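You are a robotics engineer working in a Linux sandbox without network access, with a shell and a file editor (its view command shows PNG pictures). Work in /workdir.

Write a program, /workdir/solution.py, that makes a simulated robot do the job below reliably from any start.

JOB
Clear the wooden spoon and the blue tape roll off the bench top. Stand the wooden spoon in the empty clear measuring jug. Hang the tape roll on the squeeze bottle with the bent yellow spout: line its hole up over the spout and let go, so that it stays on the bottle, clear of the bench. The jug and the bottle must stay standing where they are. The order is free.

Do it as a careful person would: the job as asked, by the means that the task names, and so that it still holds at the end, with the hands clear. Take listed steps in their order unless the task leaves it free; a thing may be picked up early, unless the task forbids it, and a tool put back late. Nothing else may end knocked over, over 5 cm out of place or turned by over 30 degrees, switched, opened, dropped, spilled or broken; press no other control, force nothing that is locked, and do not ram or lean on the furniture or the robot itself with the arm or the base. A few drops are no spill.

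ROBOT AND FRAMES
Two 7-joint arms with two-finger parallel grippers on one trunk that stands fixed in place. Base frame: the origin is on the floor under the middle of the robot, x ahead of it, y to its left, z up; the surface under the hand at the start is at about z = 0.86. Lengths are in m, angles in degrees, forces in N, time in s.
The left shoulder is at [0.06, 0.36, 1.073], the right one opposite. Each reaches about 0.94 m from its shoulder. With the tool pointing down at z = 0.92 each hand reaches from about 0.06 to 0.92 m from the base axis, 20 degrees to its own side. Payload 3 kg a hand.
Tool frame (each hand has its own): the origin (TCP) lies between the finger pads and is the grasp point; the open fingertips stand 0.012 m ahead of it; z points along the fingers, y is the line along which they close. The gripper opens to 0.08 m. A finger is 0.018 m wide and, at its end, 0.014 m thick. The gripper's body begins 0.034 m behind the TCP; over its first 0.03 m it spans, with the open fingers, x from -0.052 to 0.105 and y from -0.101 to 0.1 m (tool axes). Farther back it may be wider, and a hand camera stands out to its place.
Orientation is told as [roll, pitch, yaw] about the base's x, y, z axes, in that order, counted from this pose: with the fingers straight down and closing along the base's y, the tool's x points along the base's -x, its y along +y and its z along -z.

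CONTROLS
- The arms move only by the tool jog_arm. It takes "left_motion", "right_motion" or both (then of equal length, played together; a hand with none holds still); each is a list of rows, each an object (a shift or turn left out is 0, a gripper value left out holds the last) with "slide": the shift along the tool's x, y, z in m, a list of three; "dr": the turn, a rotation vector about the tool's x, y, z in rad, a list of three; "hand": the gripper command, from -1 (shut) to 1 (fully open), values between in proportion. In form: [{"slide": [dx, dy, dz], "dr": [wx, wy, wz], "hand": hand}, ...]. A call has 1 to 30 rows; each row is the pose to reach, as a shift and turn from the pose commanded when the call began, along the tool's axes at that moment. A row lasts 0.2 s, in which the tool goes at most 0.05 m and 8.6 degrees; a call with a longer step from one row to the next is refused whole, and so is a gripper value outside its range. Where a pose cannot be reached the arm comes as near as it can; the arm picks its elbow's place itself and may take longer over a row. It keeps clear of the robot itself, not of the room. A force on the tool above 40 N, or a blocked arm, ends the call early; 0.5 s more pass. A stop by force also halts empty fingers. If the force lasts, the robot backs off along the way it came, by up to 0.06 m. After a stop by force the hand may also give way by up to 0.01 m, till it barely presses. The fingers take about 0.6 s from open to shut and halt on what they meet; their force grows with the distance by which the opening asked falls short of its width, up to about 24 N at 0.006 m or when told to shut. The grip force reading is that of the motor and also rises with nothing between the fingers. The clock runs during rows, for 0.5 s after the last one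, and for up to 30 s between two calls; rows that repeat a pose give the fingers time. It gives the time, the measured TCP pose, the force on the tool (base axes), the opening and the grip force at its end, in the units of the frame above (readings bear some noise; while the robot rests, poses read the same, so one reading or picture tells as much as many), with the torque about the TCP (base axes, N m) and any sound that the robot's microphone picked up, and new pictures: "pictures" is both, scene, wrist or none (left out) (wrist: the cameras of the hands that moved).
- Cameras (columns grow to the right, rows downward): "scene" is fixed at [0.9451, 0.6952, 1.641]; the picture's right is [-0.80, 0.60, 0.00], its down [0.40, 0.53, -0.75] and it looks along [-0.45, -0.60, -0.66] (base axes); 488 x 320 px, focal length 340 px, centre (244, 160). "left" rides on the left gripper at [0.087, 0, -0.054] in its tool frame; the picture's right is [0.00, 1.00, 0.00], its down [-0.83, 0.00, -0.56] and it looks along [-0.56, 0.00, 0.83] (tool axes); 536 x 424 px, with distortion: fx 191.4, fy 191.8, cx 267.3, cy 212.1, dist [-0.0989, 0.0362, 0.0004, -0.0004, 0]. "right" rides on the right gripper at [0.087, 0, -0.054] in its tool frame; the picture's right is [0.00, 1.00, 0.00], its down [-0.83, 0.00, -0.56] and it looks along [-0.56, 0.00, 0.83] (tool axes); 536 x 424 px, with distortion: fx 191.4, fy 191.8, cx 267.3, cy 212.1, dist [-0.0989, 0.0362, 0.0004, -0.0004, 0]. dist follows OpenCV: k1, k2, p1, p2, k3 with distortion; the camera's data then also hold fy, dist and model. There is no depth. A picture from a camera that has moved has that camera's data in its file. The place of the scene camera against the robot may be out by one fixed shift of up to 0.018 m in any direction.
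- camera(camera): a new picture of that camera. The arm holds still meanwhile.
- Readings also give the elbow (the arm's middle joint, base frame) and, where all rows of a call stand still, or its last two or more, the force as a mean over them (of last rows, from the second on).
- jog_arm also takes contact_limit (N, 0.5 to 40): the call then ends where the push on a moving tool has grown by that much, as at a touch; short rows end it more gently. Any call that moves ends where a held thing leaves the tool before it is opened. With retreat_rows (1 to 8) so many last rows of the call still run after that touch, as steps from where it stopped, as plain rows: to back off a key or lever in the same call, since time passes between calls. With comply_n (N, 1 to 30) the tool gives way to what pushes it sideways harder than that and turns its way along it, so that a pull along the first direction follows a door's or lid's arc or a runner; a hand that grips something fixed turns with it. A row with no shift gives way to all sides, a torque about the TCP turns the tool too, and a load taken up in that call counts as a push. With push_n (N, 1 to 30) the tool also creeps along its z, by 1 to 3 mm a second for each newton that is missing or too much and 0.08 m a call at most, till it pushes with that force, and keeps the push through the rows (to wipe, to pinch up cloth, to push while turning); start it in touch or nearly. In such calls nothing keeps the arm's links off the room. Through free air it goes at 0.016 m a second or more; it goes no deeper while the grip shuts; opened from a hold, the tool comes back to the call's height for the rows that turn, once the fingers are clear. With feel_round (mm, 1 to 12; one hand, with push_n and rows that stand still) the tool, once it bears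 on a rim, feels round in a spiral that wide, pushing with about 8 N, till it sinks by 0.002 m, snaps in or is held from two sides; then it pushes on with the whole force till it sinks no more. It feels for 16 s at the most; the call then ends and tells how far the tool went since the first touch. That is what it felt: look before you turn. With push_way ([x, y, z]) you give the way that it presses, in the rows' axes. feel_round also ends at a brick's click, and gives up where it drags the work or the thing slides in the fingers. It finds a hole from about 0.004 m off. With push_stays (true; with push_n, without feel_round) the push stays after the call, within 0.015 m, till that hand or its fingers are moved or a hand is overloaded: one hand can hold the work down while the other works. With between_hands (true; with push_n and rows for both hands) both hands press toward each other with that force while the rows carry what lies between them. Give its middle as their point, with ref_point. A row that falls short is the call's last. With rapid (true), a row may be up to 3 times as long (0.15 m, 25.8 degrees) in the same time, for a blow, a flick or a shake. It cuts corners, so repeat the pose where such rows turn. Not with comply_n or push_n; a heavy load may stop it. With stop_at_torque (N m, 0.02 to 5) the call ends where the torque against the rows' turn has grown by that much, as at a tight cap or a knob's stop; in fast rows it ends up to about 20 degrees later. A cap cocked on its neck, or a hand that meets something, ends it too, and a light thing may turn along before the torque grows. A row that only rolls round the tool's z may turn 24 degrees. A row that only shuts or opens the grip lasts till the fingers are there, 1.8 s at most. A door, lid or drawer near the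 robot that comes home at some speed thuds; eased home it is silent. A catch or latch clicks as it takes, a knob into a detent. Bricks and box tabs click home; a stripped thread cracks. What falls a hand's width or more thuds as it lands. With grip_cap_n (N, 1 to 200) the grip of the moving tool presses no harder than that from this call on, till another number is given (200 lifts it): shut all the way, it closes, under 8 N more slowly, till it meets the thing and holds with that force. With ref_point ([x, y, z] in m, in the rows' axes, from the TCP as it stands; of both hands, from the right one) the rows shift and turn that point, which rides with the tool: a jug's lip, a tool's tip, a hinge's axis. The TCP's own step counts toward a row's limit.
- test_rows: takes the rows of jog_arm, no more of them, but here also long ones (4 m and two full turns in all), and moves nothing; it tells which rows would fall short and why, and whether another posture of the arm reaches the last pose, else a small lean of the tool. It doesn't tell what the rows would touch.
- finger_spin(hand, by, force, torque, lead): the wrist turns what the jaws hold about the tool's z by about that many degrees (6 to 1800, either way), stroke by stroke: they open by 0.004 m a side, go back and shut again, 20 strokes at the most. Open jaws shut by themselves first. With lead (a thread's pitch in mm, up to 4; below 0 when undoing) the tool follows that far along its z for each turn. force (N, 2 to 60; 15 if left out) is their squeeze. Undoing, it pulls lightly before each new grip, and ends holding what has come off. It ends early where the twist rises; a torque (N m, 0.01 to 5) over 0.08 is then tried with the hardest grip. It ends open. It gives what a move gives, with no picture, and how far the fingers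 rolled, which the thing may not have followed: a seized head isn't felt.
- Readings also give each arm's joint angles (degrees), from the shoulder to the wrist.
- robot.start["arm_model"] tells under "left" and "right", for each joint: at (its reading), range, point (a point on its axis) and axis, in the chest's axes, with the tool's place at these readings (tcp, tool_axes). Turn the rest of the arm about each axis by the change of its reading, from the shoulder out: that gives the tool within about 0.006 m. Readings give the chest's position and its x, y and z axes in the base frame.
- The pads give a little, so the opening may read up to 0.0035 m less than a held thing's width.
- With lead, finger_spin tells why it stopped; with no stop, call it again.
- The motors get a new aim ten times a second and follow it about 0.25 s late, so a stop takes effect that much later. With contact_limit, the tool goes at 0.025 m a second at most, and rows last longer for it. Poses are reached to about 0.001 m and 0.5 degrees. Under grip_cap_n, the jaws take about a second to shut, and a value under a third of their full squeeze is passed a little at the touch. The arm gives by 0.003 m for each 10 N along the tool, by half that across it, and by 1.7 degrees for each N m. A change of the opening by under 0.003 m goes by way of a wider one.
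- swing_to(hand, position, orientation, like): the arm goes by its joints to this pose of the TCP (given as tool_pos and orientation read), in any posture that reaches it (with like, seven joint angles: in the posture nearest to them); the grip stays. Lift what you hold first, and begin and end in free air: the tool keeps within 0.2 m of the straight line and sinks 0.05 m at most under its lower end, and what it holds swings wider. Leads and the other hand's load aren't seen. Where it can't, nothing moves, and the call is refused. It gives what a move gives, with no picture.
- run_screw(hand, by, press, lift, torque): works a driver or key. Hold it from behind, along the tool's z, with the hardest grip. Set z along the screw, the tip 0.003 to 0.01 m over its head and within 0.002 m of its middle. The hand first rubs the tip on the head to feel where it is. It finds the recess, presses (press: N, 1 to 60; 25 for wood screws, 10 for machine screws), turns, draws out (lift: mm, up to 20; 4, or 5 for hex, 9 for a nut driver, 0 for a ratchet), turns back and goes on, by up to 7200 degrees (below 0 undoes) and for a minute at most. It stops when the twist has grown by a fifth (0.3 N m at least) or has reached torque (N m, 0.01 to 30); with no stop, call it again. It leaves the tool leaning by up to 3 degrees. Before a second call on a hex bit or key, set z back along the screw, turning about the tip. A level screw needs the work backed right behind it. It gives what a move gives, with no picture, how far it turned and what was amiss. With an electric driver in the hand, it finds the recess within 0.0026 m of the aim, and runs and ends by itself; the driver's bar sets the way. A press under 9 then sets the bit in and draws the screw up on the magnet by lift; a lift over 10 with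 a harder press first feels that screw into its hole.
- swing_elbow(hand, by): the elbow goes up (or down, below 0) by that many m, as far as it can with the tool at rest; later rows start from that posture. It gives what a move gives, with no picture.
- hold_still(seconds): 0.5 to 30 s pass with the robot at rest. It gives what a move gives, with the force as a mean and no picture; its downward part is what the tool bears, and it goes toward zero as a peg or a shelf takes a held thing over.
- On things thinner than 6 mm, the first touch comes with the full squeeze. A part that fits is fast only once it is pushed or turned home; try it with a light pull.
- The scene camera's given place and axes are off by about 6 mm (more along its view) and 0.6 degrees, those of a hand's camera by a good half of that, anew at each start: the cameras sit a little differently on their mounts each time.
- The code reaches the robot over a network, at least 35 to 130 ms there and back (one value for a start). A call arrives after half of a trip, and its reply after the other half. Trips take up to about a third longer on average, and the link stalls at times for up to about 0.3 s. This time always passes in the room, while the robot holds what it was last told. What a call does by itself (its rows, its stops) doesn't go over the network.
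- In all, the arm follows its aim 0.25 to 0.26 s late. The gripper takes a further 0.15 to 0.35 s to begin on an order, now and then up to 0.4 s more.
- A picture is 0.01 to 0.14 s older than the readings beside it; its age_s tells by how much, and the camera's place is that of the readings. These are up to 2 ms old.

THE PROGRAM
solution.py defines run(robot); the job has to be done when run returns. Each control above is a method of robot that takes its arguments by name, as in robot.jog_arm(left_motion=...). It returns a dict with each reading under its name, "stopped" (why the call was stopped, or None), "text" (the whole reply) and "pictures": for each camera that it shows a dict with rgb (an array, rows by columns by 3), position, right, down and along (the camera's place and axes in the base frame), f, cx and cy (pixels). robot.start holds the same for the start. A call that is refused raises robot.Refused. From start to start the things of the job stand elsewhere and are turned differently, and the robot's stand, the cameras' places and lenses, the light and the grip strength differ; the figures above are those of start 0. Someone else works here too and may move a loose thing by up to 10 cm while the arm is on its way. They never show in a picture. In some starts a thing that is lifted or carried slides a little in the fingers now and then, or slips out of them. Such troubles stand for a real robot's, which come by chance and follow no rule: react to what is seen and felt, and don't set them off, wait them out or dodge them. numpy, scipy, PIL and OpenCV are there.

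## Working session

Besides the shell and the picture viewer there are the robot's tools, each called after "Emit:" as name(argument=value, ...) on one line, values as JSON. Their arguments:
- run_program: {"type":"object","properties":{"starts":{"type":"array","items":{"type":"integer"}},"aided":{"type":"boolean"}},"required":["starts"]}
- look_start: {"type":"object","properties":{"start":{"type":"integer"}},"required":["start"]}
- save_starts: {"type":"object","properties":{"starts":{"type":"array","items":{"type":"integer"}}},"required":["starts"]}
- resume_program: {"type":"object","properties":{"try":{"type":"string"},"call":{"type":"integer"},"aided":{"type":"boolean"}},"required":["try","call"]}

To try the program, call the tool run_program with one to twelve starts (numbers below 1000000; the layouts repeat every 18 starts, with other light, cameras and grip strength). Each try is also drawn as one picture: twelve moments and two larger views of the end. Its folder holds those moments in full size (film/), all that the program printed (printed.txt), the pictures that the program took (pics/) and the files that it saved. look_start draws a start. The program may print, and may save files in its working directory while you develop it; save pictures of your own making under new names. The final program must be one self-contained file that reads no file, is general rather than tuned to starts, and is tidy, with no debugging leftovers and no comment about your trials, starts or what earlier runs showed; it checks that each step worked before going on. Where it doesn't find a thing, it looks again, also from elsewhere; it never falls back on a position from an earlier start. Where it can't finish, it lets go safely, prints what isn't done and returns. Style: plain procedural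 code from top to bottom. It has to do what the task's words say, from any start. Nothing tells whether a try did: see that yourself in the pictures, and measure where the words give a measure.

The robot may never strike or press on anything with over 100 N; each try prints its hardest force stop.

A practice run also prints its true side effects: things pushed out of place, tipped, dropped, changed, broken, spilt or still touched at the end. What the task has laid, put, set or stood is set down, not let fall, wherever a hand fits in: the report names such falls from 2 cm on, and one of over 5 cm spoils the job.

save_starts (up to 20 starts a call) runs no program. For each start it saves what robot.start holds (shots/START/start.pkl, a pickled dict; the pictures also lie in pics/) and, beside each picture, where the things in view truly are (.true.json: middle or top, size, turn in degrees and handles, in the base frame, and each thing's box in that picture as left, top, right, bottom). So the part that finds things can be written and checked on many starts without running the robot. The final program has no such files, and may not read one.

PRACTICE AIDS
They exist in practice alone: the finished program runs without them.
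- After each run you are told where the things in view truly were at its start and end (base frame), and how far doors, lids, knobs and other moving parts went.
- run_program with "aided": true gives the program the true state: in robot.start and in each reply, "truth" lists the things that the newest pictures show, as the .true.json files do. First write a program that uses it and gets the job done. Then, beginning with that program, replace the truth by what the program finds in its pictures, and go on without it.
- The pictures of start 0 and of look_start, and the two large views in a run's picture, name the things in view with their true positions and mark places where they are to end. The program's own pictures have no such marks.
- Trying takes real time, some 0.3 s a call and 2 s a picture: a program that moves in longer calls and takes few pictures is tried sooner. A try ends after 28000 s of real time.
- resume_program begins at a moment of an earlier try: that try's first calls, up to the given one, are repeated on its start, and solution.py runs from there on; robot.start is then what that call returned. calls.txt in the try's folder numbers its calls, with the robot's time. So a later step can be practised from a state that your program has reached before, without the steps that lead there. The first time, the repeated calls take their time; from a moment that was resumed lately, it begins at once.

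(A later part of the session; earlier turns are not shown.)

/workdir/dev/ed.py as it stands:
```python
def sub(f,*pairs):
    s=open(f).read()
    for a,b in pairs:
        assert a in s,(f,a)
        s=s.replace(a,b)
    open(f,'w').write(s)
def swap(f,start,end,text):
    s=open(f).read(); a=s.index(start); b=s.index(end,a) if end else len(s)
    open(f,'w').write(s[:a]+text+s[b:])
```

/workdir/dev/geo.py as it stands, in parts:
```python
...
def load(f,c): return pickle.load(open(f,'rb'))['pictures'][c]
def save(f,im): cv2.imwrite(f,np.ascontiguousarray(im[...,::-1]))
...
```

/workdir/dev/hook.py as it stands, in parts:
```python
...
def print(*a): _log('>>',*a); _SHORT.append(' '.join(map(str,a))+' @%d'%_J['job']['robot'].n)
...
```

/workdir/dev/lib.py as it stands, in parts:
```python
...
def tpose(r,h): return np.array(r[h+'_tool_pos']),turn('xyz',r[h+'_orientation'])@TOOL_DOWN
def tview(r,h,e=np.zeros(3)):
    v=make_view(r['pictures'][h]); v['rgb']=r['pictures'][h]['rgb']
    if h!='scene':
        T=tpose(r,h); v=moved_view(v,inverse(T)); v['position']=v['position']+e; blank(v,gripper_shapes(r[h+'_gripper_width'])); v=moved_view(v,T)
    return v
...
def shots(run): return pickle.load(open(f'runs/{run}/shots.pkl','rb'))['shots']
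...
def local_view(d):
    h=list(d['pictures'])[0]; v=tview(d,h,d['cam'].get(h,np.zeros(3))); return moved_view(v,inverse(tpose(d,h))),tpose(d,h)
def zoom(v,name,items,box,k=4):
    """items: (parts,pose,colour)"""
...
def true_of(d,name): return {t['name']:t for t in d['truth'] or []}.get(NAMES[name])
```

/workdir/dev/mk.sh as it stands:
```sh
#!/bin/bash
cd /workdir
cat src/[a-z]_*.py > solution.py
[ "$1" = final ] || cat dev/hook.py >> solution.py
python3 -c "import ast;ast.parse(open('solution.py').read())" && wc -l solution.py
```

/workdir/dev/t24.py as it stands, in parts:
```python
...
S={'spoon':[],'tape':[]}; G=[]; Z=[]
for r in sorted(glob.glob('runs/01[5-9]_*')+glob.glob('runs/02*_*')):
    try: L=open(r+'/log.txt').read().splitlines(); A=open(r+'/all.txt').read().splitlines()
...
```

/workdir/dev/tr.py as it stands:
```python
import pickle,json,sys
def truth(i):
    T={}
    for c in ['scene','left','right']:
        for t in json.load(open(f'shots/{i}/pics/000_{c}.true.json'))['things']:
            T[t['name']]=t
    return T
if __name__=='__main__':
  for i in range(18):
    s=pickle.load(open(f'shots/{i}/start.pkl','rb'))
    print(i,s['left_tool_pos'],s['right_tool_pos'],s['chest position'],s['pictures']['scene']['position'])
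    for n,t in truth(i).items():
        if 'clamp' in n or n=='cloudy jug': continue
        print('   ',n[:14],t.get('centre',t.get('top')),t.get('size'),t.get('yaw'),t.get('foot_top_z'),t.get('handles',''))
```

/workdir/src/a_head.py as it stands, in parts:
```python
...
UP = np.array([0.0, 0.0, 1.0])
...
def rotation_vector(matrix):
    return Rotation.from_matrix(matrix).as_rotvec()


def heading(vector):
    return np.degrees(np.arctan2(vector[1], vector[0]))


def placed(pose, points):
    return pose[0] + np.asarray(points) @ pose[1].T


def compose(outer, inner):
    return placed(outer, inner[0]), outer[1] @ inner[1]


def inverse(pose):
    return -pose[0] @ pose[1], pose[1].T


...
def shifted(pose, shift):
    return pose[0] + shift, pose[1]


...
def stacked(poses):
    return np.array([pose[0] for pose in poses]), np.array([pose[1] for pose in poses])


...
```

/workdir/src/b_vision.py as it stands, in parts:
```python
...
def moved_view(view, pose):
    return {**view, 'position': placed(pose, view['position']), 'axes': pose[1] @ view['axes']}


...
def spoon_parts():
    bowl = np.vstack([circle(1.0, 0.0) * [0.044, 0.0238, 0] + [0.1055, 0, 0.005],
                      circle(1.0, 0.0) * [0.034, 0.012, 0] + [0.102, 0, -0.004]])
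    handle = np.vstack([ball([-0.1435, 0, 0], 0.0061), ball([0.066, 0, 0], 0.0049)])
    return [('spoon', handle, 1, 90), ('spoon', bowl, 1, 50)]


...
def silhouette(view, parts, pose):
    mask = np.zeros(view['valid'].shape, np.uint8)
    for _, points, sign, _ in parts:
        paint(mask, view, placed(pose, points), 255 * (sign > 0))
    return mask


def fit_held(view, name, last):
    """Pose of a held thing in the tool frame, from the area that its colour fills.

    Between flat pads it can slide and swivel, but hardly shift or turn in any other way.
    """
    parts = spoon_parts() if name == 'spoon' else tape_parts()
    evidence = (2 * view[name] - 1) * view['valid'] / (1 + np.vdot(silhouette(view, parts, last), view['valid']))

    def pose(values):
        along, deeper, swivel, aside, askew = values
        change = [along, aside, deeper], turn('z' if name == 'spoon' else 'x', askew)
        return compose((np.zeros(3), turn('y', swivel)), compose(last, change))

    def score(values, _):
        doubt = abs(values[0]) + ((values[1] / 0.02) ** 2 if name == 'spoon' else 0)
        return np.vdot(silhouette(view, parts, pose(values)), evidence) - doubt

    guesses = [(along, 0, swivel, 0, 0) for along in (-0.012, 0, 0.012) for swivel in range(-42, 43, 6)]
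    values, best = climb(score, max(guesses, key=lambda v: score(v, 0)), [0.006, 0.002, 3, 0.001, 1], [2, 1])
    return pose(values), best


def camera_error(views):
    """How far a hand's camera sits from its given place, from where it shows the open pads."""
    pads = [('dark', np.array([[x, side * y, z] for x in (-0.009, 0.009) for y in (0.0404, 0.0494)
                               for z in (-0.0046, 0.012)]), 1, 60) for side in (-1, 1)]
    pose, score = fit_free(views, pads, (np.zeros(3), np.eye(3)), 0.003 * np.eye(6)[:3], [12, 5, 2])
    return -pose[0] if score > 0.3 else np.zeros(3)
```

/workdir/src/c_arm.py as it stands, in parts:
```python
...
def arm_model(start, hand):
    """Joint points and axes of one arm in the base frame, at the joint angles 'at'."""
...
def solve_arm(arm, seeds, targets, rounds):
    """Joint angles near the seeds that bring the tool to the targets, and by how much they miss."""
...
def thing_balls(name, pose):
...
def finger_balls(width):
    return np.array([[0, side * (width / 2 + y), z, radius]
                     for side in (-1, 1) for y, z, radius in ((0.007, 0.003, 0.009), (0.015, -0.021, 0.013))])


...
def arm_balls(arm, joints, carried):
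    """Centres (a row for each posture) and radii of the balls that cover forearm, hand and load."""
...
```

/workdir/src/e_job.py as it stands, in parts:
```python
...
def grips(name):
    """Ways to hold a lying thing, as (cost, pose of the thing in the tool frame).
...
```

View /workdir/pics/t23.png

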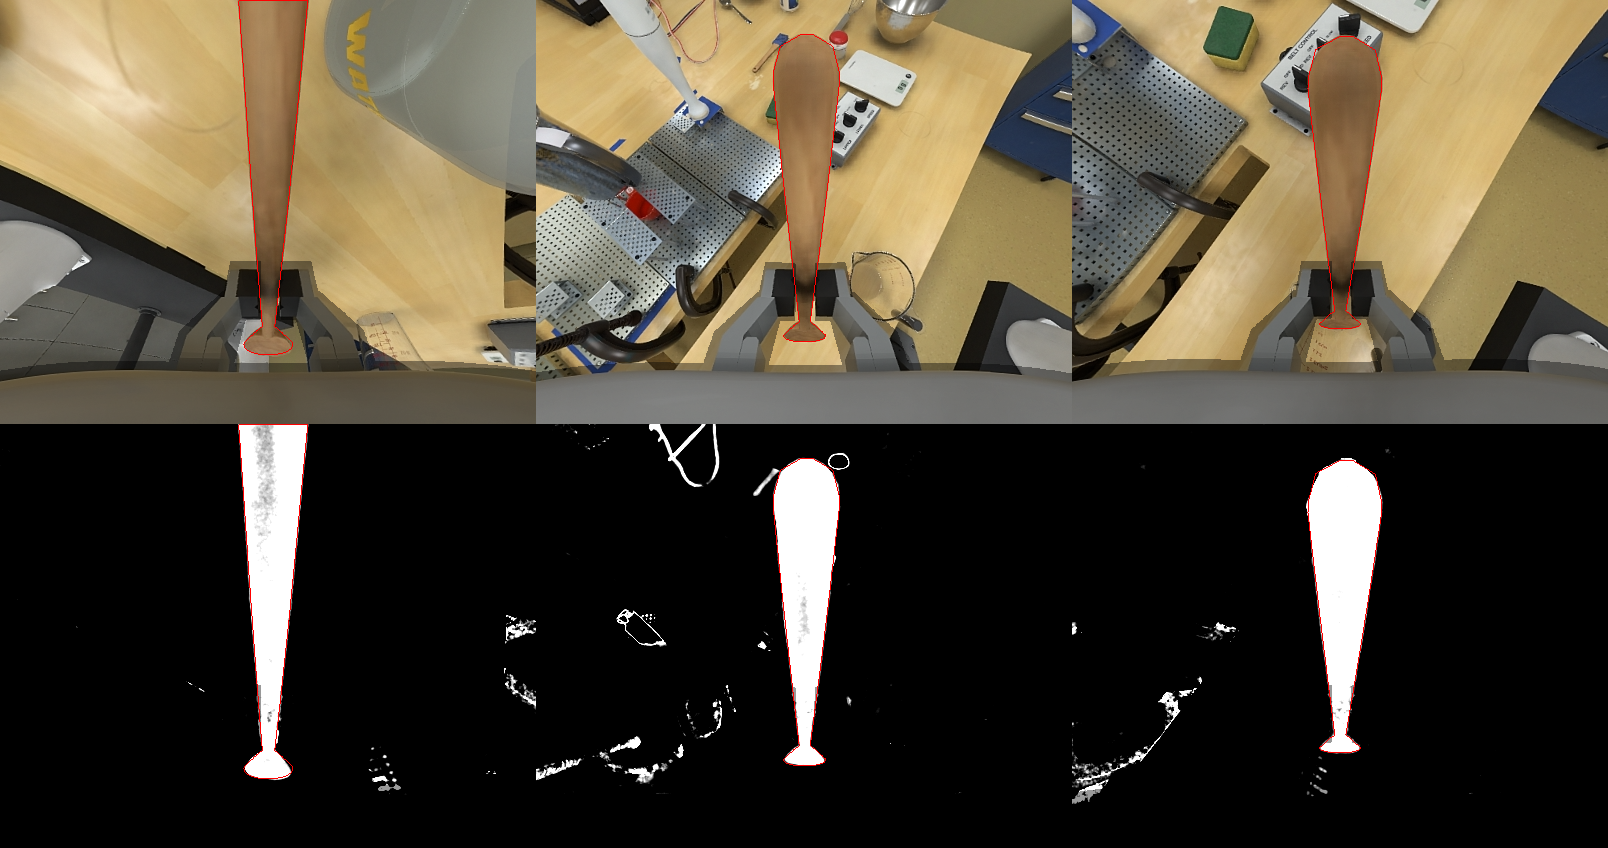

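```bash
cd /workdir && sed -n 90,112p runs/024_start1019/calls.txt | tr '\n' ';'; cat > solution.py <<'E'
import pickle
def run(robot):
    pickle.dump(dict(robot.start),open('one.pkl','wb'))
    print(robot.start['t'],list(robot.start.get('pictures',{})))
    open('/nonexistent/x')
E
```

```text
90 209.8 s jog_arm;91 209.9 s camera;92 212.9 s jog_arm;93 213.0 s camera;94 216.1 s jog_arm;95 220.6 s jog_arm;96 220.7 s camera;97 223.8 s jog_arm;98 223.9 s camera;99 227.0 s jog_arm;100 234.0 s jog_arm;101 234.1 s camera;102 236.9 s jog_arm;103 237.0 s camera;104 239.5 s jog_arm;105 243.0 s jog_arm;106 243.1 s camera;107 246.2 s jog_arm;108 246.3 s camera;109 248.8 s jog_arm;
```

Emit:
resume_program(try="024_start1019", call=83, aided=true)

```text
start 1019: the program crashed; ended at 192 s after 0 calls; force stops 0; side effects: wooden spoon on the floor; tape roll is still touched; picture: runs/036_start1019/film.png
truly, at the start (base frame, m): wooden spoon middle [0.563, 0.124, 0.868], turned -131.0 degrees; cloudy jug top [0.559, -0.233, 0.864], turned -14.0 degrees; masking tape roll middle [0.557, 0.434, 0.869], turned -18.0 degrees; wash bottle middle [0.73, 0.249, 0.965], turned -90.0 degrees; cloudy measuring jug middle [0.546, -0.23, 0.915], turned -14.0 degrees
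truly, at the end (base frame, m): wooden spoon middle [0.606, -0.374, 0.005], turned -139.0 degrees; masking tape roll middle [0.729, 0.259, 1.032], turned -90.0 degrees; wash bottle middle [0.73, 0.249, 0.965], turned -90.0 degrees; upright clamp handle middle [0.907, 0.119, 1.062], slid to 0.0 (shut 0.0, open -0.043); upright clamp screw middle [0.918, 0.118, 0.986], turned to 7.3 degrees (shut 0.0, open 3700.0); upright clamp middle [0.879, 0.117, 0.872], turned -89.0 degrees; upright clamp pad middle [0.918, 0.118, 0.882], slid to 0.0001 (shut -0.058, open 0.042); transparent beaker middle [1.019, 0.357, 0.946], turned 157.0 degrees; middle clamp middle [0.856, 0.003, 0.816], turned 52.0 degrees
truly, parts that move: upright clamp handle slides from 0 (shut) to -43 (open) mm: 0 at the start, 0 to 0 on the way, 0 at the end; upright clamp screw turns from 0 (shut) to 3700 (open) degrees: 7.3 at the start, 7.3 to 7.3 on the way, 7.3 at the end; upright clamp pad slides from -58 (shut) to 42 (open) mm: 0.1 at the start, 0.1 to 0.1 on the way, 0.1 at the end; dispenser trigger turns from 0 (shut) to 8 (open) degrees: -0 at the start, -0 to -0 on the way, -0 at the end; upper belt switch turns from -50 (shut) to 50 (open) degrees: 0 at the start, 0 to 0 on the way, 0 at the end; lower belt switch turns from -50 (shut) to 50 (open) degrees: 0 at the start, 0 to 0 on the way, 0 at the end; belt speed switch turns from -45 (shut) to 45 (open) degrees: -45 at the start, -45 to -45 on the way, -45 at the end
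192.1 ['left']
Traceback (most recent call last):
  File "solution.py", line 5, in run
    open('/nonexistent/x')
    ~~~~^^^^^^^^^^^^^^^^^^
FileNotFoundError: [Errno 2] No such file or directory: '/nonexistent/x'
```

```bash
cd /workdir && sed -n 1,55p runs/024_start1019/calls.txt | tr '\n' ';'; ls runs | tail -8; ls runs/*/*.pkl | grep -v shots.pkl | tail; ls pics | tr '\n' ' '
```

```text
1 2.9 s jog_arm;2 3.9 s jog_arm;3 8.1 s jog_arm;4 9.1 s jog_arm;5 13.6 s jog_arm;6 13.7 s camera;7 16.8 s jog_arm;8 16.9 s camera;9 19.9 s jog_arm;10 24.5 s jog_arm;11 24.6 s camera;12 27.6 s jog_arm;13 27.8 s camera;14 30.8 s jog_arm;15 36.0 s jog_arm;16 40.7 s jog_arm;17 45.4 s jog_arm;18 45.5 s camera;19 49.6 s jog_arm;20 49.7 s camera;21 52.9 s jog_arm;22 54.5 s jog_arm;23 57.3 s jog_arm;24 57.4 s camera;25 63.0 s jog_arm;26 68.4 s jog_arm;27 68.5 s camera;28 71.5 s jog_arm;29 72.8 s swing_to;30 72.9 s camera;31 77.2 s jog_arm;32 77.3 s camera;33 80.8 s jog_arm;34 80.9 s camera;35 85.2 s jog_arm;36 87.2 s jog_arm;37 88.2 s jog_arm;38 91.6 s jog_arm;39 93.2 s jog_arm;40 97.7 s jog_arm;41 97.8 s camera;42 100.9 s jog_arm;43 101.0 s camera;44 104.1 s jog_arm;45 108.5 s jog_arm;46 108.7 s camera;47 111.7 s jog_arm;48 111.8 s camera;49 114.9 s jog_arm;50 120.4 s jog_arm;51 120.5 s camera;52 123.6 s jog_arm;53 123.7 s camera;54 126.2 s jog_arm;55 129.6 s jog_arm;024_start1019
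024_start1020
025_start1013
025_start1017
025_start1019
033_start1013
035_start1013
036_start1019
runs/011_start20/survey.pkl
runs/011_start22/survey.pkl
runs/011_start23/survey.pkl
runs/011_start25/survey.pkl
runs/011_start26/survey.pkl
runs/011_start28/survey.pkl
runs/011_start31/survey.pkl
runs/011_start33/survey.pkl
runs/011_start34/survey.pkl
runs/036_start1019/one.pkl
ends_022.png ends_023.png h1.png st1.png st2.png st3.png t23.png t28.png t33.png 
```

Emit:
resume_program(try="024_start1019", call=34, aided=true)

```text
start 1019: the program crashed; ended at 80 s after 0 calls; force stops 0; side effects: wooden spoon is still touched; picture: runs/037_start1019/film.png
truly, at the start (base frame, m): wooden spoon middle [0.563, 0.124, 0.868], turned -131.0 degrees; cloudy jug top [0.559, -0.233, 0.864], turned -14.0 degrees; masking tape roll middle [0.557, 0.434, 0.869], turned -18.0 degrees; wash bottle middle [0.73, 0.249, 0.965], turned -90.0 degrees; cloudy measuring jug middle [0.546, -0.23, 0.915], turned -14.0 degrees
truly, at the end (base frame, m): wooden spoon middle [0.515, -0.266, 1.011], turned 36.0 degrees; cloudy jug top [0.559, -0.233, 0.864], turned -14.0 degrees; masking tape roll middle [0.557, 0.434, 0.869], turned -18.0 degrees; wash bottle middle [0.73, 0.249, 0.965], turned -90.0 degrees; cloudy measuring jug middle [0.546, -0.23, 0.915], turned -14.0 degrees; upper belt switch middle [0.797, -0.479, 0.92], turned to 0.0 degrees (shut -50.0, open 50.0); lower belt switch middle [0.797, -0.54, 0.92], turned to 0.0 degrees (shut -50.0, open 50.0); right clamp middle [0.868, -0.223, 0.816], turned 98.0 degrees
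truly, parts that move: upright clamp handle slides from 0 (shut) to -43 (open) mm: 0 at the start, 0 to 0 on the way, 0 at the end; upright clamp screw turns from 0 (shut) to 3700 (open) degrees: 7.3 at the start, 7.3 to 7.3 on the way, 7.3 at the end; upright clamp pad slides from -58 (shut) to 42 (open) mm: 0.1 at the start, 0.1 to 0.1 on the way, 0.1 at the end; dispenser trigger turns from 0 (shut) to 8 (open) degrees: -0 at the start, -0 to -0 on the way, -0 at the end; upper belt switch turns from -50 (shut) to 50 (open) degrees: 0 at the start, 0 to 0 on the way, 0 at the end; lower belt switch turns from -50 (shut) to 50 (open) degrees: 0 at the start, 0 to 0 on the way, 0 at the end; belt speed switch turns from -45 (shut) to 45 (open) degrees: -45 at the start, -45 to -45 on the way, -45 at the end
80.2 ['right']
Traceback (most recent call last):
  File "solution.py", line 5, in run
    open('/nonexistent/x')
    ~~~~^^^^^^^^^^^^^^^^^^
FileNotFoundError: [Errno 2] No such file or directory: '/nonexistent/x'
```

Emit:
resume_program(try="024_start1019", call=32, aided=true)

```text
start 1019: the program crashed; ended at 77 s after 0 calls; force stops 0; side effects: wooden spoon is still touched; picture: runs/038_start1019/film.png
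truly, at the start (base frame, m): wooden spoon middle [0.563, 0.124, 0.868], turned -131.0 degrees; cloudy jug top [0.559, -0.233, 0.864], turned -14.0 degrees; masking tape roll middle [0.557, 0.434, 0.869], turned -18.0 degrees; wash bottle middle [0.73, 0.249, 0.965], turned -90.0 degrees; cloudy measuring jug middle [0.546, -0.23, 0.915], turned -14.0 degrees
truly, at the end (base frame, m): wooden spoon middle [0.515, -0.267, 1.065], turned 36.0 degrees; cloudy jug top [0.559, -0.233, 0.864], turned -14.0 degrees; masking tape roll middle [0.557, 0.434, 0.869], turned -18.0 degrees; wash bottle middle [0.73, 0.249, 0.965], turned -90.0 degrees; cloudy measuring jug middle [0.546, -0.23, 0.915], turned -14.0 degrees; upper belt switch middle [0.797, -0.479, 0.92], turned to 0.0 degrees (shut -50.0, open 50.0); lower belt switch middle [0.797, -0.54, 0.92], turned to 0.0 degrees (shut -50.0, open 50.0); right clamp middle [0.868, -0.223, 0.816], turned 98.0 degrees
truly, parts that move: upright clamp handle slides from 0 (shut) to -43 (open) mm: 0 at the start, 0 to 0 on the way, 0 at the end; upright clamp screw turns from 0 (shut) to 3700 (open) degrees: 7.3 at the start, 7.3 to 7.3 on the way, 7.3 at the end; upright clamp pad slides from -58 (shut) to 42 (open) mm: 0.1 at the start, 0.1 to 0.1 on the way, 0.1 at the end; dispenser trigger turns from 0 (shut) to 8 (open) degrees: -0 at the start, -0 to -0 on the way, -0 at the end; upper belt switch turns from -50 (shut) to 50 (open) degrees: 0 at the start, 0 to 0 on the way, 0 at the end; lower belt switch turns from -50 (shut) to 50 (open) degrees: 0 at the start, 0 to 0 on the way, 0 at the end; belt speed switch turns from -45 (shut) to 45 (open) degrees: -45 at the start, -45 to -45 on the way, -45 at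 the end
76.6 ['right']
Traceback (most recent call last):
  File "solution.py", line 5, in run
    open('/nonexistent/x')
    ~~~~^^^^^^^^^^^^^^^^^^
FileNotFoundError: [Errno 2] No such file or directory: '/nonexistent/x'
```

```bash
cd /workdir && bash dev/mk.sh && cat > dev/t38.py <<'E'
exec(open('dev/lib.py').read())
ims=[]
for r in ('038','037'):
    d=pickle.load(open(f'runs/{r}_start1019/one.pkl','rb')); s=pickle.load(open('shots/1019/start.pkl','rb'))
    v0=tview(s,'right'); v0=moved_view(v0,inverse(tpose(s,'right'))); v0['valid'][:]=1
    d['cam']={'right':camera_error([v0])}
    v,T=local_view(d); t=true_of(d,'spoon'); print(T[0],t, d['right_gripper_width'],placed(inverse(T),t['centre']) if t else None)
    for style in (6,):
        g=grips('spoon')[style][1]; t0=time.time()
        p,s=fit_held(v,'spoon',g); print('s%.2f'%s,p[0],np.degrees(rotation_vector(p[1]@g[1].T)),'%.2fs'%(time.time()-t0),t and 1000*(placed(compose(T,p),[0,0,.002])-t['centre']))
    m=silhouette(v,spoon_parts(),p)
    c=cv2.findContours((m>127).astype(np.uint8),cv2.RETR_LIST,cv2.CHAIN_APPROX_NONE)[0]
    ims.append(np.vstack([cv2.drawContours(zoom(v,k,[],(0,536,0,424),1),c,-1,(255,0,0),1) for k in ('rgb','spoon')]))
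save('pics/t23.png',np.hstack(ims))
E
OMP_NUM_THREADS=1 python3 dev/t38.py
```

```text
1313 solution.py
[ 0.514 -0.268  1.096] {'name': 'wooden spoon', 'centre': [0.515, -0.267, 1.065], 'size': [0.299, 0.048, 0.016], 'yaw': 36.0, 'tilt': 58, 'foot_top_z': [0.933, 1.197], 'handles': [[0.489, -0.286, 1.115]]} 0.0102 [-0.016  0.     0.026]
s1.30 [-0.019  0.001  0.019] [ 0.03  16.746  0.101] 0.18s [5.468 4.826 5.759]
[ 0.514 -0.267  1.042] {'name': 'wooden spoon', 'centre': [0.515, -0.266, 1.011], 'size': [0.299, 0.048, 0.016], 'yaw': 36.0, 'tilt': 59, 'foot_top_z': [0.879, 1.144], 'handles': [[0.489, -0.285, 1.061]]} 0.0102 [-0.016  0.     0.026]
s1.21 [-0.018  0.001  0.02 ] [ 0.078 17.493  0.259] 0.21s [4.48  3.786 5.628]
```

View /workdir/pics/t23.png

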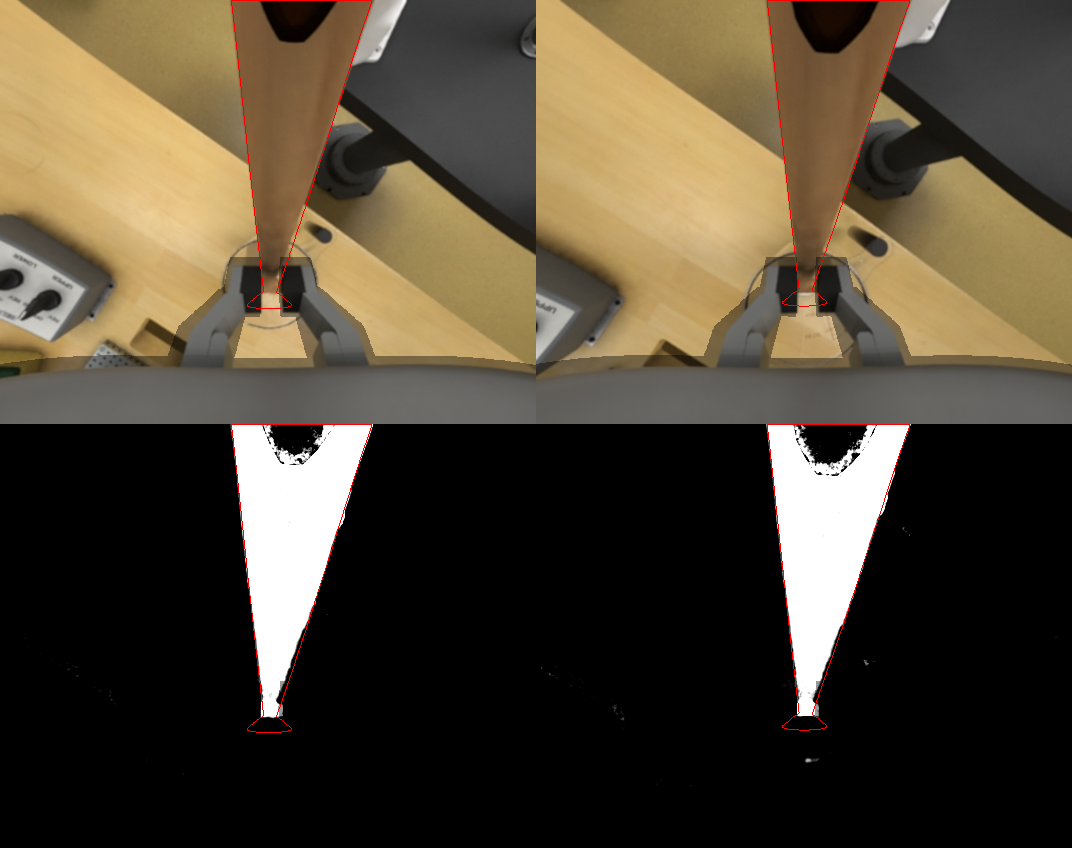

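```bash
cd /workdir && cat > dev/t38.py <<'E'
exec(open('dev/lib.py').read())
for r in ('038','037'):
    d=pickle.load(open(f'runs/{r}_start1019/one.pkl','rb')); s=pickle.load(open('shots/1019/start.pkl','rb'))
    v0=tview(s,'right'); v0=moved_view(v0,inverse(tpose(s,'right'))); v0['valid'][:]=1
    d['cam']={'right':camera_error([v0])}; print(d['cam'],shots('025_start1019')[-1]['cam'])
    d['cam']=shots('025_start1019')[-1]['cam']
    v,T=local_view(d); t=true_of(d,'spoon'); print(t['tilt'],t['foot_top_z'])
    for style in (6,8):
        p=grips('spoon')[style][1]
        for k in range(3):
            p,s=fit_held(v,'spoon',p); B=compose(T,p)
            print(style,'s%.2f'%s,p[0],'tilt %.1f'%np.degrees(np.arcsin(-B[1][2,0])),placed(B,[[.1495,0,0],[-.1495,0,0]])[:,2],1000*(placed(B,[0,0,.002])-t['centre']))
E
OMP_NUM_THREADS=1 python3 dev/t38.py
```

```text
{'right': array([-0.004, -0.003, -0.   ])} {'left': array([-0.001, -0.001,  0.002]), 'right': array([-0.004, -0.002,  0.   ])}
58 [0.933, 1.197]
6 s1.28 [-0.019  0.001  0.019] tilt 54.2 [0.949 1.192] [5.642 5.082 6.451]
6 s0.80 [-0.019  0.001  0.019] tilt 54.2 [0.949 1.192] [5.634 5.043 6.425]
6 s0.80 [-0.018  0.001  0.019] tilt 54.5 [0.948 1.192] [5.128 4.765 6.32 ]
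8 s1.69 [-0.018  0.001  0.018] tilt 54.2 [0.95  1.192] [5.372 4.662 7.278]
8 s0.80 [-0.018  0.001  0.019] tilt 54.4 [0.949 1.192] [4.953 4.425 7.   ]
8 s0.80 [-0.017  0.001  0.019] tilt 54.7 [0.949 1.193] [4.556 4.193 6.725]
{'right': array([-0.004, -0.003, -0.   ])} {'left': array([-0.001, -0.001,  0.002]), 'right': array([-0.004, -0.002,  0.   ])}
59 [0.879, 1.144]
6 s1.19 [-0.019  0.001  0.019] tilt 54.5 [0.894 1.138] [5.429 4.864 6.172]
6 s0.74 [-0.018  0.001  0.019] tilt 54.7 [0.894 1.138] [4.986 4.673 5.988]
6 s0.74 [-0.018  0.001  0.02 ] tilt 55.1 [0.893 1.138] [4.448 4.364 5.606]
8 s1.58 [-0.018  0.001  0.02 ] tilt 55.0 [0.893 1.138] [4.403 4.195 5.993]
8 s0.75 [-0.017  0.001  0.021] tilt 55.5 [0.892 1.139] [3.762 3.814 5.491]
8 s0.75 [-0.017  0.001  0.021] tilt 55.6 [0.892 1.139] [3.545 3.706 5.442]
```

```bash
cd /workdir && cat > dev/t39.py <<'E'
exec(open('dev/lib.py').read())
import inspect,multiprocessing as mp
SRC=open('src/b_vision.py').read(); a=SRC.index('def fit_held'); b=SRC.index('def camera_error'); F=SRC[a:b]
VAR=[('0.02',F),('0.04',F.replace('/ 0.02) ** 2','/ 0.04) ** 2')),('0.08',F.replace('/ 0.02) ** 2','/ 0.08) ** 2')),('1',F.replace('/ 0.02) ** 2','/ 1) ** 2'))]
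def tiperr(T,p,t):
    B=compose(T,p); c=np.array(t['centre']); tl=np.radians(t.get('tilt',0)); 
    if not t.get('handles'): return np.nan,np.nan
    ax=c-t['handles'][0]; ax/=np.linalg.norm(ax)
    return 1000*np.linalg.norm(placed(B,[0,0,.002])-c), np.degrees(np.arcsin(abs(B[1][2,0])))-t.get('tilt',0)
def one(run):
    out=[]; 
    try: S=shots(run)
    except: return out
    last=None
    for d in S:
        if not d['held'] or d['held']['name']!='spoon' or not true_of(d,'spoon'): last=None; continue
        v,T=local_view(d); t=true_of(d,'spoon'); last=last or [d['held']['pose']]*len(VAR); row=[]
        for k,(n,f) in enumerate(VAR):
            G=dict(globals()); exec(f,G); last[k],s=G['fit_held'](v,'spoon',last[k]); row+=tiperr(T,last[k],t)
        out.append((run,d['n'],row))
    return out
R=sum(mp.Pool(2).map(one,[r[5:] for r in sorted(glob.glob('runs/01[5-9]_*')+glob.glob('runs/02*_*')+glob.glob('runs/03*_*'))],1),[])
A=np.abs([r[2] for r in R]); print(len(A)); print(np.nanpercentile(A,[50,80,95,100],axis=0))
for r,a in zip(R,A):
    if a[0]>6 or a[2]>6: print(r[0],r[1],np.round(r[2],1))
for r in ('038','037'):
    d=pickle.load(open(f'runs/{r}_start1019/one.pkl','rb')); d['cam']=shots('025_start1019')[-1]['cam']; v,T=local_view(d); t=true_of(d,'spoon')
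    for n,f in VAR:
        G=dict(globals()); exec(f,G); p=grips('spoon')[6][1]
        for k in range(2): p,s=G['fit_held'](v,'spoon',p)
        print(n,s,tiperr(T,p,t))
E
time OMP_NUM_THREADS=1 python3 dev/t39.py
```

```text
214
[[ 2.171  0.369  2.191  0.36   2.209  0.386  2.266  0.396]
 [ 2.949  0.832  2.984  0.755  2.987  0.819  3.164  0.954]
 [ 4.011  2.238  4.002  2.241  3.883  2.282  8.011  7.119]
 [ 8.865 11.82   8.763 11.826  8.951 11.94  25.529 13.252]]
015_start5 28 [5.7 0.1 7.5 0.2 7.2 0.2 8.6 0.4]
020_start112 48 [6.2 0.2 6.1 0.2 6.2 0.3 5.7 0.3]
020_start112 51 [ 8.9 -0.4  8.8  0.2  8.8  0.6  8.2  0.5]
020_start112 53 [ 8.7 -0.9  8.6 -0.1  8.6 -0.1  8.   0.2]
020_start112 55 [ 8.5 -0.6  8.6  0.3  9.   0.1  8.   0.3]
0.02 0.7983652923880828 (np.float64(9.922649144455024), np.float64(-3.7936296351453223))
0.04 0.8011584488476218 (np.float64(9.34225094741392), np.float64(-3.4799691659784173))
0.08 0.8009232714737783 (np.float64(9.363219057136575), np.float64(-3.529399695921036))
1 0.8231770907936954 (np.float64(2.4067063066099244), np.float64(1.1344210963113923))
0.02 0.736635995461242 (np.float64(9.085735656196553), np.float64(-4.258530601939206))
0.04 0.7493334359956904 (np.float64(5.550136302790177), np.float64(-2.404095378926094))
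0.08 0.7860905771793995 (np.float64(2.5694143254545896), np.float64(-0.2347816859478371))
1 0.7850329712268663 (np.float64(1.6512400901407394), np.float64(0.38821259585046874))
real	1m33.224s
user	2m52.821s
sys	0m2.288s
```

```bash
cd /workdir && cat > /tmp/e1.py <<'E'
exec(open('dev/ed.py').read())
sub('src/b_vision.py',("/ 0.02) ** 2 if","/ 0.07) ** 2 if"),("range(-42, 43, 6)","range(-60, 61, 6)"),("0.001, 1], [2, 1])","0.001, 1], [2, 2, 1])"))
E
python3 /tmp/e1.py; cat > dev/t32.py <<'E'
exec(open('dev/lib.py').read())
D=pickle.load(open('runs/035_start1013/shots.pkl','rb')); s=pickle.load(open('shots/1013/start.pkl','rb'))
for n in (21,30):
    d=[x for x in D['shots'] if x['n']==n][0]; arm=arm_model(s,'right'); q=np.array(d['right_joint angles'])[None]
    print({k:(p[0],round(heading(p[1][:,0]))) for k,p in d['things'].items()})
    for dz in (0,-.03):
        T=shifted(tpose(d,'right'),dz*UP); qq=solve_arm(arm,q,stacked([T]),20)[0]
        c,r=arm_balls(arm,qq,finger_balls(.04)); o=[]
        print(n,dz,qq[0].round(0),T[0],d['right_orientation'])
        for k,p in d['things'].items():
            if k=='spoon': continue
            B=thing_balls(k,p); G=(cdist(c[0],B[:,:3])-B[:,3]-r[:,None]).min(1); print('   ',k,'forearm',G[:7],'wrist',G[-7:-4],'body %.3f'%G[7:-7].min())
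    print(c[0][:7])
E
OMP_NUM_THREADS=1 python3 dev/t32.py; cat runs/035_start1013/log.txt | cut -c1-220
```

```text
{'jug': (array([ 0.574, -0.187,  0.86 ]), 20), 'bottle': (array([ 0.587, -0.011,  0.86 ]), 72), 'spoon': (array([ 0.681, -0.093,  0.866]), -91), 'tape': (array([0.744, 0.328, 0.869]), 0)}
21 0 [ 40.  35. -18.  96.  21.  49. 102.] [ 0.681 -0.068  0.904] [0.1, 6.1, -90.8]
    jug forearm [0.081 0.071 0.133 0.169 0.201 0.233 0.294] wrist [0.063 0.103 0.136] body 0.035
    bottle forearm [0.047 0.109 0.175 0.208 0.217 0.221 0.297] wrist [0.045 0.072 0.091] body 0.004
    tape forearm [0.405 0.459 0.534 0.573 0.583 0.577 0.646] wrist [0.344 0.375 0.401] body 0.261
21 -0.03 [ 39.  38. -18.  97.  22.  46. 101.] [ 0.681 -0.068  0.874] [0.1, 6.1, -90.8]
    jug forearm [0.053 0.042 0.106 0.144 0.178 0.211 0.275] wrist [0.045 0.078 0.109] body 0.029
    bottle forearm [0.033 0.096 0.159 0.193 0.2   0.202 0.277] wrist [0.037 0.057 0.078] body 0.003
    tape forearm [0.389 0.446 0.52  0.558 0.566 0.559 0.627] wrist [0.331 0.36  0.384] body 0.251
[[ 0.593 -0.106  1.078]
 [ 0.607 -0.179  1.07 ]
 [ 0.567 -0.206  1.109]
 [ 0.523 -0.213  1.149]
 [ 0.474 -0.191  1.193]
 [ 0.436 -0.15   1.225]
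 [ 0.379 -0.166  1.279]]
{'jug': (array([ 0.574, -0.187,  0.86 ]), 20), 'bottle': (array([ 0.587, -0.011,  0.86 ]), 72), 'spoon': (array([ 0.682, -0.094,  0.866]), -91), 'tape': (array([0.744, 0.328, 0.869]), 0)}
30 0 [ 42.  36. -21.  94.   6.  56. 112.] [ 0.681 -0.1    0.905] [-0.3, -8.2, -90.7]
    jug forearm [0.09  0.094 0.159 0.192 0.213 0.234 0.294] wrist [0.067 0.112 0.148] body 0.019
    bottle forearm [0.045 0.116 0.175 0.206 0.214 0.217 0.293] wrist [0.044 0.063 0.078] body 0.019
    tape forearm [0.401 0.458 0.532 0.57  0.579 0.572 0.64 ] wrist [0.339 0.359 0.377] body 0.268
30 -0.03 [ 41.  39. -20.  94.   7.  53. 111.] [ 0.681 -0.1    0.875] [-0.3, -8.2, -90.7]
    jug forearm [0.061 0.064 0.132 0.167 0.19  0.212 0.275] wrist [0.049 0.089 0.123] body 0.023
    bottle forearm [0.033 0.1   0.163 0.19  0.196 0.198 0.273] wrist [0.036 0.049 0.064] body 0.012
    tape forearm [0.386 0.444 0.517 0.554 0.562 0.554 0.622] wrist [0.326 0.343 0.36 ] body 0.261
[[ 0.601 -0.101  1.085]
 [ 0.627 -0.17   1.094]
 [ 0.588 -0.196  1.135]
 [ 0.542 -0.203  1.173]
 [ 0.485 -0.182  1.207]
 [ 0.437 -0.143  1.226]
 [ 0.378 -0.159  1.277]]
  locate jug [ 0.574 -0.187  0.86 ] 0.32
  locate bottle [ 0.587 -0.011  0.86 ] 0.49
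  locate spoon [ 0.682 -0.099  0.866] 0.67
  locate tape [0.744 0.328 0.869] 0.81
plan spoon right style 8 path 0 [ 42.  30. -22.  95.  20.  56. 103.] t 199.7
  swing 18 1.6s [-1. -0.  1.  0. -1. -0.  0.] [0.1 0.5 0.3]
  refit 19 spoon s0.38 [-0.7  6.3] 0.4 err [-1  3  0]
  refit 19 spoon s0.38 [-1.7 -0.7] 1.1 err [-1  3  0]
  refit 19 spoon s0.40 [-4.9  5.7] 1.4 err [-1 81  0]
  locate spoon [ 0.681 -0.015  0.866] 0.4
  refit 21 spoon s0.20 [2.  5.6] 0.3 err [1 9 0]
STOP 22 222.8 stopped in row 8 (right hand): the arm was blocked (forearm on something outside); the commanded pose is now the measured one
>> Setback: the right hand ended 0.028 m and 1 degrees short of its aim
plan spoon right style 24 path 0 [ 46.  32. -26.  92.   7.  62. 110.] t 226.6
  refit 28 spoon s0.36 [ 0.2 -1.3] 0.1 err [0 2 0]
  refit 28 spoon s0.36 [-1.   3.7] 1.2 err [-1  2  0]
  refit 28 spoon s0.38 [-1.   1.7] -2.4 err [-1 69  0]
  locate spoon [ 0.681 -0.027  0.866] 0.38
  refit 30 spoon s0.39 [-0.1 -1.1] -0.1 err [0 1 0]
  held spoon s1.01 [ 1.2 -0.5 10.2] turn [-0.   0.7 -0.1] w 0.0104 err [-1 -4  0]
place 8 [  4.  12.   4.  97.  37. 106.  48.]
  held spoon s0.96 [ 3.1  0.2 10.1] turn [0.  0.4 0. ] w 0.0103 err [ 1 -1 -1]
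  refit 37 jug s0.55 [-1.4  1.2] -0.0 err [-3 -1 -1]
place 8 [  5.  12.   4.  97.  36. 106.  47.]
  swing 39 1.3s [ 1. -0. -1.  0.  0. -0.  0.] [0.3 0.1 0. ]
  held spoon s0.97 [ 3.   0.4 10. ] turn [ 0. -0.  0.] w 0.0103 err [ 2  0 -1]
  held spoon s0.96 [ 3.3  0.3 10.2] turn [ 0.  -0.   0.1] w 0.0103 err [ 2 -1 -1]
  held spoon s0.98 [ 3.3  0.3 10. ] turn [-0.   0.1 -0.1] w 0.0103 err [ 1  0 -1]
  locate jug [ 0.575 -0.188  0.86 ] 0.27
  locate bottle [ 0.587 -0.01   0.86 ] 0.49
  locate spoon [ 0.531 -0.152  0.981] 0.2 0.59
  locate tape [0.743 0.328 0.869] 0.81
plan tape left style 2 path 4 [  19.   34.  -13.   89.  -14.   51. -104.] t 303.9
  swing 63 1.8s [-1. -0.  2.  0. -2. -0.  1.] [ 0.   0.5 -0.1]
  refit 64 tape s0.90 [0.  3.8] 0.0 err [0 1 0]
  refit 66 tape s0.85 [0.1 0.2] 0.0 err [1 1 0]
  held tape s0.83 [  0.5 -49.5   9.9] turn [ 0.3 -0.4  0.1] w 0.0233 err [ 0  2 -1]
place 0 [ 27.  23.   4.  78.  -2.  79. -77.]
  held tape s0.96 [  0.2 -48.8   9.9] turn [-0.7  2.6 -0.2] w 0.0224 err [-1  2  0]
  refit 72 bottle s0.48 [-1.4  2.7] -1.2 err [-1  2  0]
place 0 [ 25.  23.   5.  78.   0.  79. -80.]
  held tape s0.96 [  0.1 -48.4   9.6] turn [-0.1  0.  -0. ] w 0.0224 err [0 1 0]
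  held tape s0.69 [ -0.1 -49.   10.2] turn [-0.5  0.5 -0.2] w 0.0224 err [0 1 0]
  held tape s0.69 [ -0.6 -48.6  10.4] turn [0.2 0.  0.1] w 0.0224 err [ 0  0 -1]
  held tape s0.89 [ -0.1 -48.9  10.1] turn [ 0.3 -0.4  0.1] w 0.0224 err [ 0  1 -1]
  held tape s0.91 [ -0.  -48.7  10.5] turn [-0.2  1.4 -0.1] w 0.022 err [0 2 0]
  locate jug [ 0.575 -0.188  0.86 ] 0.26
  locate bottle [ 0.587 -0.012  0.86 ] 0.37
  locate spoon [ 0.531 -0.152  0.981] 0.16 0.55
  locate tape [0.591 0.004 1.003] 0.12 0.85
>> Done: the spoon is at the jug.
>> Done: the tape is at the bottle.
```

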